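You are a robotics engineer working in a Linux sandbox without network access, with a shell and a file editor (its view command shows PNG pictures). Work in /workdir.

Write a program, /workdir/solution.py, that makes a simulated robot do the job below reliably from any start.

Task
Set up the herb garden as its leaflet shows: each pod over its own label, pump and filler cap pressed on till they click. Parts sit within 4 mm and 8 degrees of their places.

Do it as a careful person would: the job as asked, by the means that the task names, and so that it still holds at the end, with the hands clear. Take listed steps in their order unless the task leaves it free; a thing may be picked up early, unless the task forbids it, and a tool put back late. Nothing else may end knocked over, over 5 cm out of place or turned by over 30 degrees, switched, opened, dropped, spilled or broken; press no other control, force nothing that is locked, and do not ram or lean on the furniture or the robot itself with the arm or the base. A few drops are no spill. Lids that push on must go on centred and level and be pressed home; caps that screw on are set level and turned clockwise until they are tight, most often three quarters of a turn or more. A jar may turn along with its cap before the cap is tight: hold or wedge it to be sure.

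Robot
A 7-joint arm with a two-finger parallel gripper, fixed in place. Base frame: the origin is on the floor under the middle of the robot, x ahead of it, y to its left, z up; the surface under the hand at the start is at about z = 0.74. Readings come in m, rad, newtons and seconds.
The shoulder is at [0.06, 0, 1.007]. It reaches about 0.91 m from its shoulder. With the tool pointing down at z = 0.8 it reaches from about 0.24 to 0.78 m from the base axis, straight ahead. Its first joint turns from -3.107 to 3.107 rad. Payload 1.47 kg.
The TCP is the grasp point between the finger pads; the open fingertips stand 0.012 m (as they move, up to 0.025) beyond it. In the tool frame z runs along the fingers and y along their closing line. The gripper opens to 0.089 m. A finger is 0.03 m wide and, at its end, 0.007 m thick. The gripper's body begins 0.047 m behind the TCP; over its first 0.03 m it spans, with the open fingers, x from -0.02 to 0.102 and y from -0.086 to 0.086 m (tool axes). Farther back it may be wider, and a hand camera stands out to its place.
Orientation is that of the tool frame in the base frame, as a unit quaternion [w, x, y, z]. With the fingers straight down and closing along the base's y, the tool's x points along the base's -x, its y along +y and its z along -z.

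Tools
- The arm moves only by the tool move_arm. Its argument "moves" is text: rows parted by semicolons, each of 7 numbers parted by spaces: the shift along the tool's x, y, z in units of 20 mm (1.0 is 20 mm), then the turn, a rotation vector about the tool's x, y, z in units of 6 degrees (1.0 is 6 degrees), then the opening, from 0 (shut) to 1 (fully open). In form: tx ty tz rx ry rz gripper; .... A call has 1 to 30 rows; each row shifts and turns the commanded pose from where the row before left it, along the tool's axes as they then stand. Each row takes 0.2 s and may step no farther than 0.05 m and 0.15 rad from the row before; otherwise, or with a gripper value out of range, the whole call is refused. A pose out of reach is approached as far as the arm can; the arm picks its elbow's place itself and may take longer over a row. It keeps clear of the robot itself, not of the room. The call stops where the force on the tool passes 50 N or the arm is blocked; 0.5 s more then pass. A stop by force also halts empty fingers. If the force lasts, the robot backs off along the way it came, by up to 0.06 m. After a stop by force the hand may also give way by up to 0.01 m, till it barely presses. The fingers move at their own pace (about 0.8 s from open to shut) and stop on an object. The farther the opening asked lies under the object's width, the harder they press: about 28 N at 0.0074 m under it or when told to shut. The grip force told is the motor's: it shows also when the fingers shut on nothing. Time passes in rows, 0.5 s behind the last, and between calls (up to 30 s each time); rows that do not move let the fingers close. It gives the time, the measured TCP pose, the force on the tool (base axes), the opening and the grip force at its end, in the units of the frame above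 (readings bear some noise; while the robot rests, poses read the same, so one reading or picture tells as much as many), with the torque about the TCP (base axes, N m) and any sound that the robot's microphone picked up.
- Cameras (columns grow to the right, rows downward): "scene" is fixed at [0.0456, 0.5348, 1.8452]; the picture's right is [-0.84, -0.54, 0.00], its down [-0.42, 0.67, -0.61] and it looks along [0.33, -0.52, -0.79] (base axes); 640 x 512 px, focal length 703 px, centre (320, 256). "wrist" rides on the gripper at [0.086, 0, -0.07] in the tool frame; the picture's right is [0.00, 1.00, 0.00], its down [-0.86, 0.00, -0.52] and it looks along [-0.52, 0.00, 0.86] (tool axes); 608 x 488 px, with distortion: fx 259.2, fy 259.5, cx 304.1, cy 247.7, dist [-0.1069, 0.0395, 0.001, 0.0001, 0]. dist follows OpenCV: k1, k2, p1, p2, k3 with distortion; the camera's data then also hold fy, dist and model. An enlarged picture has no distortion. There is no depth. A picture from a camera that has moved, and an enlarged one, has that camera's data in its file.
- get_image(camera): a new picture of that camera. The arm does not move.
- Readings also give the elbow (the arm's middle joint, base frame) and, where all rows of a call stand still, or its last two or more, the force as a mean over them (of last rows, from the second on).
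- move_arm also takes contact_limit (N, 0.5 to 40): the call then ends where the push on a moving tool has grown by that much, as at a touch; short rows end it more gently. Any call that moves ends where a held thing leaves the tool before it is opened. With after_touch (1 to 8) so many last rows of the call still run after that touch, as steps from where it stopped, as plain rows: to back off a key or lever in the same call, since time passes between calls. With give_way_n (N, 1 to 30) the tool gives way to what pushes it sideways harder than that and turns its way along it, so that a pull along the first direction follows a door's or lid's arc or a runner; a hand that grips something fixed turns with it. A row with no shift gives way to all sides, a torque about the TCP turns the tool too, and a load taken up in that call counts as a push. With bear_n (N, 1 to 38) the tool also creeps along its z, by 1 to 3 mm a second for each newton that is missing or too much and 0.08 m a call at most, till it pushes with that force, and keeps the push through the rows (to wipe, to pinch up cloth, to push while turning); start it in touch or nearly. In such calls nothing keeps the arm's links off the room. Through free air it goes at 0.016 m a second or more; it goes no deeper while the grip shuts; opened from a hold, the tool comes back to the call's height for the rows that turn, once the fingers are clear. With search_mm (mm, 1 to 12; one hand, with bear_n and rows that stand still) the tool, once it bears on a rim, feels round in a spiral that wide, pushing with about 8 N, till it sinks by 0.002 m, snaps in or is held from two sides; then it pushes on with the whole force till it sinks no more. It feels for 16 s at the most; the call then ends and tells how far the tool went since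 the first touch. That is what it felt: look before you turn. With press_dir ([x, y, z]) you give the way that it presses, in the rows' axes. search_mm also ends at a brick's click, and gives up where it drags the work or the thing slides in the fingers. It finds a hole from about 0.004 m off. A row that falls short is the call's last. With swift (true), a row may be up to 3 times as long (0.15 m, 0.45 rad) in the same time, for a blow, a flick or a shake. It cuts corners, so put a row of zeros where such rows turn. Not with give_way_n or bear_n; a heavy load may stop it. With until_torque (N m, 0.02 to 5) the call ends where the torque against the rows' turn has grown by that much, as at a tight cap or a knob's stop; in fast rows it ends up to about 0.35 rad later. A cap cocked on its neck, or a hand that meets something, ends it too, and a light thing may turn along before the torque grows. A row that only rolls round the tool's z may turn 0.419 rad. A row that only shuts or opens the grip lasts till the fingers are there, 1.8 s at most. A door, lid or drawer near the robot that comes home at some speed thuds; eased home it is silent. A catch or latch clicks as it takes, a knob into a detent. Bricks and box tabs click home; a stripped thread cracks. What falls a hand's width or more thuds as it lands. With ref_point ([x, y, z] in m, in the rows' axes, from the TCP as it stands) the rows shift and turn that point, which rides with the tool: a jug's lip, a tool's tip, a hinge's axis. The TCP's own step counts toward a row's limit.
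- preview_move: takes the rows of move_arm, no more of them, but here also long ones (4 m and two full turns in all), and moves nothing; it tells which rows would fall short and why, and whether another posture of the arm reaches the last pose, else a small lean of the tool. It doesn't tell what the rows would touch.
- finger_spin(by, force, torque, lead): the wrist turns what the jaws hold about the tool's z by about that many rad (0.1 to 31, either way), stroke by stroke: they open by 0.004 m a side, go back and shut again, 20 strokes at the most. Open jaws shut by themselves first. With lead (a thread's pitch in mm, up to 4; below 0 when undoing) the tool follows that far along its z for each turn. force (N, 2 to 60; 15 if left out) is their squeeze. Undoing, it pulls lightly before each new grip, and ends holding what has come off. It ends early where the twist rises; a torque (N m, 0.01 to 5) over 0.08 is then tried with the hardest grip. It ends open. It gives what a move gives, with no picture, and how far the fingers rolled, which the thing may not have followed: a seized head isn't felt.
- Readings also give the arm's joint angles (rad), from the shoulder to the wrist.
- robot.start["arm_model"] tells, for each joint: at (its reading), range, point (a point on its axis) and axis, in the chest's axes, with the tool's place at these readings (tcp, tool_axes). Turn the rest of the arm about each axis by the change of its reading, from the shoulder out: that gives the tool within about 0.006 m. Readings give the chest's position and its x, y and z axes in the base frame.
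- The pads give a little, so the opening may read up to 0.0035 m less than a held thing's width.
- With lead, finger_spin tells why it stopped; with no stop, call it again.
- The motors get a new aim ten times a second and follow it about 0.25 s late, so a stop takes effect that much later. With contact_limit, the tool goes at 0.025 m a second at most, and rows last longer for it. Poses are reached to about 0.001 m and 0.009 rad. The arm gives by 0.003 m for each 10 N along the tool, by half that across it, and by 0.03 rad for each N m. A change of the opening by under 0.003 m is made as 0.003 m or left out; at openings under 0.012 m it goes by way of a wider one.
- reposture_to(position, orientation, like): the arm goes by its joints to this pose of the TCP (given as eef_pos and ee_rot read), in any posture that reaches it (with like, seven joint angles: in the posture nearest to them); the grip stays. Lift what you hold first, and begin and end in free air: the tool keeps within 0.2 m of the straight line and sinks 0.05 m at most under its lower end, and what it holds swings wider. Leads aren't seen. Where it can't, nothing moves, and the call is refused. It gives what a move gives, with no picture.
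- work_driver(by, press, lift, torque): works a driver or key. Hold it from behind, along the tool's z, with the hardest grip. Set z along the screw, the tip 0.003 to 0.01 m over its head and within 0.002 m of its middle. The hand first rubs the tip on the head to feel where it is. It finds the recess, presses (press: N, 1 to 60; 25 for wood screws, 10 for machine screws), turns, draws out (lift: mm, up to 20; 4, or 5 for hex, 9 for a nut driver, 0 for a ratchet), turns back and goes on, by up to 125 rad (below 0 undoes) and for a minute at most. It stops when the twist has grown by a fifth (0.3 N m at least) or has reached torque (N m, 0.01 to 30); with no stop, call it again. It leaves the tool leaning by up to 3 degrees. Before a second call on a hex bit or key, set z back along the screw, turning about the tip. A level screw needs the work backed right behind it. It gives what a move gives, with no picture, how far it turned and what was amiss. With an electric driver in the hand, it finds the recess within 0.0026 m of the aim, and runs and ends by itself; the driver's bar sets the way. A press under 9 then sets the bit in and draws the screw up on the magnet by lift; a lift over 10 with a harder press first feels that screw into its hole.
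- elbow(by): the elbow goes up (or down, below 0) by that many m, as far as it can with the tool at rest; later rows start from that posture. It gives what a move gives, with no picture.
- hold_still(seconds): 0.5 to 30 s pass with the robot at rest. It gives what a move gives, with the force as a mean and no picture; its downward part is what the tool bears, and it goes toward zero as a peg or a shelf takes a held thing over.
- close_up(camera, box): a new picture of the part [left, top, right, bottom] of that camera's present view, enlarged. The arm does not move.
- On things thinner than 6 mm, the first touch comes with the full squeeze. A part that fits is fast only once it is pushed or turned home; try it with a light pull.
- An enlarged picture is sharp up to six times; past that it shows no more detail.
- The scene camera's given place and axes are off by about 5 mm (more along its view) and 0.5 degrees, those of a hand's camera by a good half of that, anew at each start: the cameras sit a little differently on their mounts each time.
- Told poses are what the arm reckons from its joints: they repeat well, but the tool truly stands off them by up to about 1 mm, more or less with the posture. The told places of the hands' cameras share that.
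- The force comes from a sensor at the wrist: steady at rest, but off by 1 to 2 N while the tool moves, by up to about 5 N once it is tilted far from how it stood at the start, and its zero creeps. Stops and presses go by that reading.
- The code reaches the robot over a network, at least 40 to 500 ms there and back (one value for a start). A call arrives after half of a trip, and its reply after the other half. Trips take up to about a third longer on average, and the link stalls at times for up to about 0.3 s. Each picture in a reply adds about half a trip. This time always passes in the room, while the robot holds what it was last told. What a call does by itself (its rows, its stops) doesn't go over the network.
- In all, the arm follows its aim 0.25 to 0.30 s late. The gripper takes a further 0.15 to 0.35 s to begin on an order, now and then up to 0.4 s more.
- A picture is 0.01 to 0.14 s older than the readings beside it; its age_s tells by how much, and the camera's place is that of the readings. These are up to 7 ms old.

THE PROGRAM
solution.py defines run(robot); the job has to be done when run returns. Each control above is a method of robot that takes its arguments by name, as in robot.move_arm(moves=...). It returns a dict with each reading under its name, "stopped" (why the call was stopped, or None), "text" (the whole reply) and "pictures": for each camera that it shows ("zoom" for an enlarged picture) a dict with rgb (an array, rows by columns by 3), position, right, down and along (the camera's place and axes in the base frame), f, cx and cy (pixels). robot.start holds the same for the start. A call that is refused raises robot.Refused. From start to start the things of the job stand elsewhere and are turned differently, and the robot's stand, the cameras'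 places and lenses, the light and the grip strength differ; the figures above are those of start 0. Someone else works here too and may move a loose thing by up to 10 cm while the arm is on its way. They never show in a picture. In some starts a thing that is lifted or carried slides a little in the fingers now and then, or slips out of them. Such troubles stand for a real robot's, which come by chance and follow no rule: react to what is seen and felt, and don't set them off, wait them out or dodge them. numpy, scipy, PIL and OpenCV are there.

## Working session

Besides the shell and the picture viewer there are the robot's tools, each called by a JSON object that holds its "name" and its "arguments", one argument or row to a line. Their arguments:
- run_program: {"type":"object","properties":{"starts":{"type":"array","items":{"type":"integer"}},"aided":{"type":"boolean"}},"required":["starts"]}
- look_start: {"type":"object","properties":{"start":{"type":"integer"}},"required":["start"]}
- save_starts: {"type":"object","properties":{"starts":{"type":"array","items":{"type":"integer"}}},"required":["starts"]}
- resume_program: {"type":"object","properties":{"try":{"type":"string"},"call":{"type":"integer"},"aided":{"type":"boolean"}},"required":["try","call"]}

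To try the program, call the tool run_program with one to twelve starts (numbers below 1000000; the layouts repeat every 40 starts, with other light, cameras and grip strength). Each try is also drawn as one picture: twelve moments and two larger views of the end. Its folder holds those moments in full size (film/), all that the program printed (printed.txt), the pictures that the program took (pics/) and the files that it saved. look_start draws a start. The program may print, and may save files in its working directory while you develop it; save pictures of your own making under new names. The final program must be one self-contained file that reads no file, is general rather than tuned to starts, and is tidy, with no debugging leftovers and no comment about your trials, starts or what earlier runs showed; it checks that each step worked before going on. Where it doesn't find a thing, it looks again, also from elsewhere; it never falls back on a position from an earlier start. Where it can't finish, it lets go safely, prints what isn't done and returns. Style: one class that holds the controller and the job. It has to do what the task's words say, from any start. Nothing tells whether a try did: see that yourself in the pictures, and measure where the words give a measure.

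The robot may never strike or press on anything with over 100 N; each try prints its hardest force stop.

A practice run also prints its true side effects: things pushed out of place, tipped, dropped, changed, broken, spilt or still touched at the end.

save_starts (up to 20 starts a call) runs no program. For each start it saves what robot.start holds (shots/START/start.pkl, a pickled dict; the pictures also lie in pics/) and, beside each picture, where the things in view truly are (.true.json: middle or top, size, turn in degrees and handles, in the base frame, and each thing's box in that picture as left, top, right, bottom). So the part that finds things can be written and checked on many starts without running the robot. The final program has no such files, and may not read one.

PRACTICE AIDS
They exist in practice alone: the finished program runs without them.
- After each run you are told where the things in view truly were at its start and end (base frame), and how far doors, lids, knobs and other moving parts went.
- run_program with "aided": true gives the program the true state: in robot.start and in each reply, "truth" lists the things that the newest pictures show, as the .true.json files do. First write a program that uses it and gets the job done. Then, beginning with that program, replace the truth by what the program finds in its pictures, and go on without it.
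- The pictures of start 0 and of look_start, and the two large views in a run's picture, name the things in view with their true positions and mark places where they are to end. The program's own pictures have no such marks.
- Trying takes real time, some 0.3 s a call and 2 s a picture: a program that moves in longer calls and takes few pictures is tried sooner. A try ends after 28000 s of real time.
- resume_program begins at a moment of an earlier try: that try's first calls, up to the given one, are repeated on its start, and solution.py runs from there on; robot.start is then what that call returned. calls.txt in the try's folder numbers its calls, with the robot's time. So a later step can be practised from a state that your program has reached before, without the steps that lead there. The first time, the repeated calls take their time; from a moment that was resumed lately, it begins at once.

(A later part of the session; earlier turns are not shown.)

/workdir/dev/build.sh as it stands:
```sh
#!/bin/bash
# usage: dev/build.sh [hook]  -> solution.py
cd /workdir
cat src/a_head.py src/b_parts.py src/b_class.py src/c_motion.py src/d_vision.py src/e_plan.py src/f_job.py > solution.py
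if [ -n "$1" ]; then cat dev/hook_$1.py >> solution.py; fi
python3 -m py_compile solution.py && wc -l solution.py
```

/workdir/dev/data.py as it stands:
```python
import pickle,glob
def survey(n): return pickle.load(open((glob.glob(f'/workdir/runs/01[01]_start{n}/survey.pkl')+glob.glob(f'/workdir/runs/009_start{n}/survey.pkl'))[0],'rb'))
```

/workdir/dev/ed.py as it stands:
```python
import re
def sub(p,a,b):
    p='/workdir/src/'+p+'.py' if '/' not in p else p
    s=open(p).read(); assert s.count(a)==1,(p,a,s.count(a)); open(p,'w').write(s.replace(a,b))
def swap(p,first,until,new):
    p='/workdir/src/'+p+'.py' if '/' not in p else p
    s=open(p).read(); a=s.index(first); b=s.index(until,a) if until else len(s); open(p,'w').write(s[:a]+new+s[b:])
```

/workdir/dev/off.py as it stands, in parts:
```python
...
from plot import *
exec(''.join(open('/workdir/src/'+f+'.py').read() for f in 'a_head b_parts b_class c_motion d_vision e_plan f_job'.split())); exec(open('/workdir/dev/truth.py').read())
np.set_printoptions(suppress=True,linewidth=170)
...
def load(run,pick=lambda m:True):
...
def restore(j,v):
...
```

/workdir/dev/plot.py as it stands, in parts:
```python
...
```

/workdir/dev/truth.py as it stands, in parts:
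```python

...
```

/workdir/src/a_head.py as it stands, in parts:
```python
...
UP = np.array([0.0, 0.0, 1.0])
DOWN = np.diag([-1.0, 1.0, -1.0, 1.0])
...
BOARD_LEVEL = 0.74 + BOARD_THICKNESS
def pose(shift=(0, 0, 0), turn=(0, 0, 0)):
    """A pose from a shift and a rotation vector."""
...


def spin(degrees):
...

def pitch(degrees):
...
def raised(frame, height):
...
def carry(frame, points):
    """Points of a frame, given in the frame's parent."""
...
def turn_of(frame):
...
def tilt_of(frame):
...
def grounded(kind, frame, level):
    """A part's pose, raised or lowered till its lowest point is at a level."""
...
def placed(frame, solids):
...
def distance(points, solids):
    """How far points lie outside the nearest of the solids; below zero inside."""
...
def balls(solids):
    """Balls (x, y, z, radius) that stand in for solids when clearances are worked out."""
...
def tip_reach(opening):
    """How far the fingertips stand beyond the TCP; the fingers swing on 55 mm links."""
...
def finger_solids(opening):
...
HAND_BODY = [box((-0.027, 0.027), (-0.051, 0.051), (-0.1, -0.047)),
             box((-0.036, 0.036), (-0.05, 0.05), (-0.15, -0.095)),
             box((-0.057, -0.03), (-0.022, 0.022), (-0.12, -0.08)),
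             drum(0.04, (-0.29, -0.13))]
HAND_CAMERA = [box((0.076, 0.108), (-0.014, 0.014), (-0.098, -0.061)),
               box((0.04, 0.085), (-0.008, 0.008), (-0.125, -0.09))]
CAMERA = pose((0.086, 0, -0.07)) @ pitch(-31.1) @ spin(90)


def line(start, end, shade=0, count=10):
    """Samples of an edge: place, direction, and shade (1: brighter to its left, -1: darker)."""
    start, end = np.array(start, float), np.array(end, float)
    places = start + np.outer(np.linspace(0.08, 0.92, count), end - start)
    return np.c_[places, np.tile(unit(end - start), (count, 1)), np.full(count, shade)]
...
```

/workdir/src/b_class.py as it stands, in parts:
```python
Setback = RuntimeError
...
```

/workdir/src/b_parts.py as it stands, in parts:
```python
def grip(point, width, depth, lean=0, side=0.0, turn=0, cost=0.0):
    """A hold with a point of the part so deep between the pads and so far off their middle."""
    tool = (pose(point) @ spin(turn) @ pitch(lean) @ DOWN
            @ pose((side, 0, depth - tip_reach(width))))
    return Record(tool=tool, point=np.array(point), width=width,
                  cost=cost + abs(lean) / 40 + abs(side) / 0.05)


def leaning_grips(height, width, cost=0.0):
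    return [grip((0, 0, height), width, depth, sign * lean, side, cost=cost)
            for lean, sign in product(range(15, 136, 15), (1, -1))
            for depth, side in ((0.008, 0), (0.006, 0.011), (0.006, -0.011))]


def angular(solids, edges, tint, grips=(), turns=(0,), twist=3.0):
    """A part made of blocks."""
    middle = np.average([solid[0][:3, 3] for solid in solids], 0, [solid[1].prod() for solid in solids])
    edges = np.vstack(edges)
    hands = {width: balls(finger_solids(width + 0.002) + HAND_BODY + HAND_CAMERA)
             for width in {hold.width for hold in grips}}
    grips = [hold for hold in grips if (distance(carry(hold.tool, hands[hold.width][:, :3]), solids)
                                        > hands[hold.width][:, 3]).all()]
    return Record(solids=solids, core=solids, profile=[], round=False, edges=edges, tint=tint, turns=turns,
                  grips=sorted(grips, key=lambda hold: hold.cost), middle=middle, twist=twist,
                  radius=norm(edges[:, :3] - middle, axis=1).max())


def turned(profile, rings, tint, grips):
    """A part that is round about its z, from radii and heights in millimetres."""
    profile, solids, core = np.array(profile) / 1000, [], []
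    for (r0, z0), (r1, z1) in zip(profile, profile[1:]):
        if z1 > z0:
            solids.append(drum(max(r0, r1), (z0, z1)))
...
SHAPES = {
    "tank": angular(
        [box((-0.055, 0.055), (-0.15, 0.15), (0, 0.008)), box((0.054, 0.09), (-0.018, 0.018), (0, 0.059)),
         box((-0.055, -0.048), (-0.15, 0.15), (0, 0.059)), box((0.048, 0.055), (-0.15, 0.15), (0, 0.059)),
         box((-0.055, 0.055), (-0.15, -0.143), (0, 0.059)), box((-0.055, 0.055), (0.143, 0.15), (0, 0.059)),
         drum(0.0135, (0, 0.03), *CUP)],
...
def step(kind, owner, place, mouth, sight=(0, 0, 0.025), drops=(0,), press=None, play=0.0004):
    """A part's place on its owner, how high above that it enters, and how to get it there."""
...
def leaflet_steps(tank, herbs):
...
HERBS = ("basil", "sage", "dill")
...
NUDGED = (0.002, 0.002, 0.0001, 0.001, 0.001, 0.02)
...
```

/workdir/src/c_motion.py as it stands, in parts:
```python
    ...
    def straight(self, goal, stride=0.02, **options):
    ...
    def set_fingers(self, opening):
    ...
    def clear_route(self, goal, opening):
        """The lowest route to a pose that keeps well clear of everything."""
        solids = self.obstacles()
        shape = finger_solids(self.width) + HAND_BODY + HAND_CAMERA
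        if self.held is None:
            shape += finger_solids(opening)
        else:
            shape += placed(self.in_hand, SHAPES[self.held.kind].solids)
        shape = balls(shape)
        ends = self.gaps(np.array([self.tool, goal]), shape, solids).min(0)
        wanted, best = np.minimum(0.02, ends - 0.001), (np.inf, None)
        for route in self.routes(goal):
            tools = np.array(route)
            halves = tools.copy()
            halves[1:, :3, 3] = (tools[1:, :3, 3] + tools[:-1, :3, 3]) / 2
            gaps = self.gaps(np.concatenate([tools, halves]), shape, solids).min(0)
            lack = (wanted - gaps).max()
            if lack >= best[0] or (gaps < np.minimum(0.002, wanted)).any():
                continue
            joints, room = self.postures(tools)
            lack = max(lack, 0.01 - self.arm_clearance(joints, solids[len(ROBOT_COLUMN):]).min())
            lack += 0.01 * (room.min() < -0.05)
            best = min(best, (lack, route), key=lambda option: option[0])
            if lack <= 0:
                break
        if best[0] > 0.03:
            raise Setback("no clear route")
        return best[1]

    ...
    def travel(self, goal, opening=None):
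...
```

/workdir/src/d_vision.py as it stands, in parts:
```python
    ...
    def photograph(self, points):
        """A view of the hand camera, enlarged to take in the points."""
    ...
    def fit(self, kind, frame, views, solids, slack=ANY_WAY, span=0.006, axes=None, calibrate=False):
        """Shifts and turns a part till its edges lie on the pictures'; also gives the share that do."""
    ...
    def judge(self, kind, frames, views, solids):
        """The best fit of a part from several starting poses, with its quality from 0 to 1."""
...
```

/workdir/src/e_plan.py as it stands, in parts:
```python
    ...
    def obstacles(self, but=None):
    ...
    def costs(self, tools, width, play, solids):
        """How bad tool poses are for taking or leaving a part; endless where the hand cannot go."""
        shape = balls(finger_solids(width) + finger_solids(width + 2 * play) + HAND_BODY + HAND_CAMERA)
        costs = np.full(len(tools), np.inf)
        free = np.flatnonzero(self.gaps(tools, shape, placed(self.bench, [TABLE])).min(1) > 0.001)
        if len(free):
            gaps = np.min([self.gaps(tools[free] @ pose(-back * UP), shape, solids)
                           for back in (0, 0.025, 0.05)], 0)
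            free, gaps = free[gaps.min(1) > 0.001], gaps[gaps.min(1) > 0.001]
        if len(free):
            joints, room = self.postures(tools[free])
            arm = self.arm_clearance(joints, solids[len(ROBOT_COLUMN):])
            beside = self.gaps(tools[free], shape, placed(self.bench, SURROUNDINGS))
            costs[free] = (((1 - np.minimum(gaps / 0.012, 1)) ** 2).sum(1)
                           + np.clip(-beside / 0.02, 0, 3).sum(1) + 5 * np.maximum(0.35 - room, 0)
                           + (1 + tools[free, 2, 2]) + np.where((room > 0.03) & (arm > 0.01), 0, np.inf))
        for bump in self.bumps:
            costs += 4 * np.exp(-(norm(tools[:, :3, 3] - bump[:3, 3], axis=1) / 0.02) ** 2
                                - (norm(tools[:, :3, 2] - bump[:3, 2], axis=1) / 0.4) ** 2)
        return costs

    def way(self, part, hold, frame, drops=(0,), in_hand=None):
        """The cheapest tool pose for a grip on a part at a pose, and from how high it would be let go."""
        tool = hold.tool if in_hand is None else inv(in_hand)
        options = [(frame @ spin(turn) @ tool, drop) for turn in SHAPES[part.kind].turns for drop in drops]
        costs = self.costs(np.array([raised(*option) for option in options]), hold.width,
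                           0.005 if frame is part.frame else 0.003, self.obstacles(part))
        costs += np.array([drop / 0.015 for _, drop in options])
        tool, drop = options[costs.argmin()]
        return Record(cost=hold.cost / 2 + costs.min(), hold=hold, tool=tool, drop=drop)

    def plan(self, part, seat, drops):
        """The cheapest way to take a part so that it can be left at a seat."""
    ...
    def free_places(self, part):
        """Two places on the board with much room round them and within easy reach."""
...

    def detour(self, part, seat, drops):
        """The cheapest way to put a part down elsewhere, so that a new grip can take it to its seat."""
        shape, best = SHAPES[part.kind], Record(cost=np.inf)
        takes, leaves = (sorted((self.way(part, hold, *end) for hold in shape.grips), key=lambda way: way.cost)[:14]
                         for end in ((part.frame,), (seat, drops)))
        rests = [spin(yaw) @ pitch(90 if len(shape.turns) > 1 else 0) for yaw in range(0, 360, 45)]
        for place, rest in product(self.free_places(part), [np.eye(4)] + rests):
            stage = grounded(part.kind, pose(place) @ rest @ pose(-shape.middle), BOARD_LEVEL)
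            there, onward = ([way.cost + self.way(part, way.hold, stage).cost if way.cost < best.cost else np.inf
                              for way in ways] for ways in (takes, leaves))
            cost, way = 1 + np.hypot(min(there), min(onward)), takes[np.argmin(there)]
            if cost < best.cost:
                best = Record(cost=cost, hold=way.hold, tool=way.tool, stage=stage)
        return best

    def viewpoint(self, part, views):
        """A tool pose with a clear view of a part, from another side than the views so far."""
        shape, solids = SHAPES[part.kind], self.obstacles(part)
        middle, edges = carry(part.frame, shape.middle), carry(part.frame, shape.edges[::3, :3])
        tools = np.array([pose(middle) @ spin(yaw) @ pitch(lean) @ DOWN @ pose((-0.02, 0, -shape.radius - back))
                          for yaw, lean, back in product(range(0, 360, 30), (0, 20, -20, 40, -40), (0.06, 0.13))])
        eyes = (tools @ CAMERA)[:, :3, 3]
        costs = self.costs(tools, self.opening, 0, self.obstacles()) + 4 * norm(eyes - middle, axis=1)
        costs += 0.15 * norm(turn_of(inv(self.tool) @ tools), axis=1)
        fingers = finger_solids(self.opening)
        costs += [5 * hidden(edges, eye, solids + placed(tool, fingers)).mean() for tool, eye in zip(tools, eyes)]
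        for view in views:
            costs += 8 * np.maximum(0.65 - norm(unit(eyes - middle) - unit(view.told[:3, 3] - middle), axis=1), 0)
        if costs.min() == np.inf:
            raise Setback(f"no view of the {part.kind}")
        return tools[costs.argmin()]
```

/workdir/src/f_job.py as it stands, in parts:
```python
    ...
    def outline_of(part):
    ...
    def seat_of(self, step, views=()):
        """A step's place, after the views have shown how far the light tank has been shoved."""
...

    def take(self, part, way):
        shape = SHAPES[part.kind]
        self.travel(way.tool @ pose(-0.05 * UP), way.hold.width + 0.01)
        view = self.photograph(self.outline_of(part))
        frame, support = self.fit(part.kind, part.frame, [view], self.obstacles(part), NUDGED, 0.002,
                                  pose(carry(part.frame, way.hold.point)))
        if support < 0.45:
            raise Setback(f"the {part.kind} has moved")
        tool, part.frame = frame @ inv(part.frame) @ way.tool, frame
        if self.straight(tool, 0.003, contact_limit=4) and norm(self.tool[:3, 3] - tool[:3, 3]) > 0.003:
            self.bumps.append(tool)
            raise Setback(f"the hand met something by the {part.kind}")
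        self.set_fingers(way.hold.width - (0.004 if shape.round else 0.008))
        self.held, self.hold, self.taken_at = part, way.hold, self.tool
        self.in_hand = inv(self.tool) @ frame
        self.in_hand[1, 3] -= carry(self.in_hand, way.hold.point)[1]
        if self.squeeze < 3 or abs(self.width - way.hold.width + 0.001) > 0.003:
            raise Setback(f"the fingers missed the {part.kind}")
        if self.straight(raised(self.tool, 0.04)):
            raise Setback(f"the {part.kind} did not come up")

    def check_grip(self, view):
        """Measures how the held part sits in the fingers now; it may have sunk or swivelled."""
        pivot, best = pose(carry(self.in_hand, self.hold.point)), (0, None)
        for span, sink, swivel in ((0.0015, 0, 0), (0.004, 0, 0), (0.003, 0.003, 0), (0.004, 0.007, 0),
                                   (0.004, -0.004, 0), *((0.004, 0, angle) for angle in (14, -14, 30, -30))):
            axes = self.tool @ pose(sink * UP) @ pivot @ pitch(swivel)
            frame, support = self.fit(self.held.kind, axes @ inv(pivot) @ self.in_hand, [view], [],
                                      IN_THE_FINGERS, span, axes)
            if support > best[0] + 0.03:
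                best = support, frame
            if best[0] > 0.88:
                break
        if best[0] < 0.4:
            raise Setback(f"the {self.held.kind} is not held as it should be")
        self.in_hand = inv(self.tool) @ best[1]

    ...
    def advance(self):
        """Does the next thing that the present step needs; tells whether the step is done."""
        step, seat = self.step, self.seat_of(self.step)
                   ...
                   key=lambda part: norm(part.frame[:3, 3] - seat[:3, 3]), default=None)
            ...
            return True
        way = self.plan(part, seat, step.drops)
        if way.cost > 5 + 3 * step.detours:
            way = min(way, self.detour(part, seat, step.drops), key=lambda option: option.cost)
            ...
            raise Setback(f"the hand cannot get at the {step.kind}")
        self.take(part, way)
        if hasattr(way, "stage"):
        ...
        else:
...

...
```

```bash
cd /workdir; python3 - <<'E'
exec(open('dev/ed.py').read())
swap('b_parts','def grip(','def leaning_grips(','''def grip(point, width, depth, lean=0, side=0.0, turn=0, cost=0.0):
    """A hold with a point of the part so deep between the pads and so far off their middle."""
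    tool = (pose(point) @ spin(turn) @ pitch(lean) @ DOWN
            @ pose((side, 0, depth - tip_reach(width))))
    return Record(tool=tool, point=np.array(point), width=width, rough=False,
                  cost=cost + abs(lean) / 40 + abs(side) / 0.05)


def fitting(grips, solids):
    """Those grips in which the hand does not run into the part itself, the cheapest first."""
    hands = {width: balls(hand_solids(width + 0.002)) for width in {hold.width for hold in grips}}
    return sorted((hold for hold in grips if (distance(carry(hold.tool, hands[hold.width][:, :3]), solids)
                                              > hands[hold.width][:, 3]).all()), key=lambda hold: hold.cost)


def rough_grips(shape, frame):
    """Grips across a part as it happens to lie, only good for getting it out of a tight spot."""
    body, grips = balls(shape.solids), []
    for yaw, lean, depth in product(range(0, 360, 20), (0, 25, 50), (0.006, -0.002)):
        axes = inv(frame) @ pose(carry(frame, shape.middle)) @ spin(yaw) @ pitch(lean)
        x, y, z = carry(inv(axes), body[:, :3]).T
        between = (abs(x) < 0.0155 + body[:, 3]) & (z + body[:, 3] > -depth)
        low, high = (y - body[:, 3])[between].min(initial=1), (y + body[:, 3])[between].max(initial=-1)
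        if 0 < high - low < 0.075:
            hold = grip((0, (low + high) / 2, 0), round(high - low + 0.001, 3), depth,
                        cost=8 + lean / 40 + 100 * (high - low) - 300 * depth)
            hold.tool, hold.point, hold.rough = axes @ hold.tool, carry(axes, hold.point), True
            grips.append(hold)
    return fitting(grips, shape.solids)


''')
swap('b_parts','    hands = {width: balls(finger_solids(width + 0.002) + HAND_BODY','    return Record(solids=solids','')
sub('b_parts','grips=sorted(grips, key=lambda hold: hold.cost)','grips=fitting(grips, solids)')
sub('a_head','''CAMERA = pose((0.086, 0, -0.07)) @ pitch(-31.1) @ spin(90)
''','''CAMERA = pose((0.086, 0, -0.07)) @ pitch(-31.1) @ spin(90)


def hand_solids(*openings):
    """The hand with its fingers at each of the openings."""
    return sum(map(finger_solids, openings), HAND_BODY + HAND_CAMERA)
''')
sub('e_plan','balls(finger_solids(width) + finger_solids(width + 2 * play) + HAND_BODY + HAND_CAMERA)','balls(hand_solids(width, width + 2 * play))')
swap('c_motion','        shape = finger_solids(self.width) + HAND_BODY','        ends = ','''        shape = balls(hand_solids(self.width, opening) if self.held is None else
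                      hand_solids(self.width) + placed(self.in_hand, SHAPES[self.held.kind].solids))
''')
sub('e_plan','0.005 if frame is part.frame else 0.003, self.obstacles(part))','0.005 if frame is part.frame and not hold.rough else 0.002, self.obstacles(part))')
swap('e_plan','    def detour(','    def viewpoint(','''    def detour(self, part, seat, drops, grips):
        """The cheapest way to put a part down elsewhere, from where a new grip does better."""
        shape, best = SHAPES[part.kind], Record(cost=np.inf)
        takes = sorted((self.way(part, hold, part.frame) for hold in grips), key=lambda way: way.cost)[:14]
        leaves = sorted((self.way(part, hold, seat, drops) for hold in shape.grips), key=lambda way: way.cost)[:14]
        rests = [np.eye(4), pose(turn=turn_of(part.frame))]
        rests += [spin(yaw) @ pitch(90 if len(shape.turns) > 1 else 0) for yaw in range(0, 360, 45)]
        for place, rest in product(self.free_places(part), rests):
            stage = grounded(part.kind, pose(place) @ rest @ pose(-shape.middle), BOARD_LEVEL)
            there, onward = ([way.cost + self.way(part, way.hold, stage).cost if way.cost < best.cost else np.inf
                              for way in ways] for ways in (takes, leaves))
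            cost, way = 1 + np.hypot(min(there), min(*onward, 15 + tilt_of(stage) / 10)), takes[np.argmin(there)]
            if cost < best.cost:
                best = Record(cost=cost, hold=way.hold, tool=way.tool, stage=stage)
        return best

    def choose(self, part, seat, step):
        """How to take a part: straight to its seat, by a detour or, at worst, with a rough grip."""
        shape, way = SHAPES[part.kind], self.plan(part, seat, step.drops)
        if way.cost > 5 + 3 * step.detours:
            way = min(way, self.detour(part, seat, step.drops, shape.grips), key=lambda option: option.cost)
        if way.cost == np.inf and (grips := rough_grips(shape, part.frame)):
            way = self.detour(part, seat, step.drops, grips)
        if way.cost == np.inf:
            raise Setback(f"the hand cannot get at the {part.kind}")
        return way

''')
swap('f_job','        way = self.plan(part, seat, step.drops)\n','        self.take(part, way)','        way = self.choose(part, seat, step)\n')
swap('f_job','    def take(','    def check_grip(','''    def take(self, part, way):
        """Goes up to a part, looks once more, grips it and lifts it."""
        hold = way.hold
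        self.travel(way.tool @ pose(-0.05 * UP), hold.width + (0.004 if hold.rough else 0.01))
        view = self.photograph(self.outline_of(part))
        frame, support = self.fit(part.kind, part.frame, [view], self.obstacles(part), NUDGED, 0.002,
                                  pose(carry(part.frame, hold.point)))
        if support < 0.45:
            raise Setback(f"the {part.kind} has moved")
        tool, part.frame = frame @ inv(part.frame) @ way.tool, frame
        if self.straight(tool, 0.003, contact_limit=4) and norm(self.tool[:3, 3] - tool[:3, 3]) > 0.003:
            self.bumps.append(tool)
            raise Setback(f"the hand met something by the {part.kind}")
        for pinch in (0.004, 0.008, 0.012, 0.016) if hold.rough else (0.004 if SHAPES[part.kind].round else 0.008,):
            self.set_fingers(hold.width - pinch)
            if self.squeeze > 10:
                break
        self.held, self.hold, self.taken_at = part, hold, self.tool
        self.in_hand = inv(self.tool) @ frame
        self.in_hand[1, 3] -= carry(self.in_hand, hold.point)[1]
        if self.squeeze < 3 or (abs(self.width - hold.width + 0.001) > 0.003 and not hold.rough):
            raise Setback(f"the fingers missed the {part.kind}")
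        if self.straight(raised(self.tool, 0.04)):
            raise Setback(f"the {part.kind} did not come up")

''')
E
dev/build.sh log; cat > /tmp/t30.py <<'E'
exec(open('/workdir/dev/off.py').read())
j,V=load('018_start9',lambda m:m['call']==133); v=V[0]; restore(j,v); j.leaflet=v.m['leaflet']
p=[p for p in j.parts if p.kind=='pump'][0]; p.frame=j.judge('pump',[p.frame],V,j.obstacles(p)).frame
st=leaflet_steps(Record(part=j.tank),HERBS)[0]; seat=j.seat_of(st)
def go(p,st,seat):
  for k in range(4):
    t=time.time()
    try: w=j.choose(p,seat,st)
    except Setback as e: print(e); break
    print(' ',p.kind,'t%.0f'%tilt_of(p.frame),'cost %.1f'%w.cost,'rough',w.hold.rough,w.hold.width,'lean %.0f'%tilt_of(w.tool@DOWN),hasattr(w,'stage') and 'stage t%.0f'%tilt_of(w.stage),'%.0fs'%(time.time()-t),flush=True)
    if not hasattr(w,'stage'): break
    p.frame=w.stage; st.detours+=1
go(p,st,seat)
E
timeout 550 python3 /tmp/t30.py
```

```text
1364 solution.py
the hand cannot get at the pump
```

```bash
cd /workdir; ls; wc -l src/* solution.py
```

```text
__pycache__
dev
pics
runs
shots
solution.py
src
start0
   215 src/a_head.py
    18 src/b_class.py
   175 src/b_parts.py
   183 src/c_motion.py
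   283 src/d_vision.py
   107 src/e_plan.py
   287 src/f_job.py
  1364 solution.py
  2632 total
```

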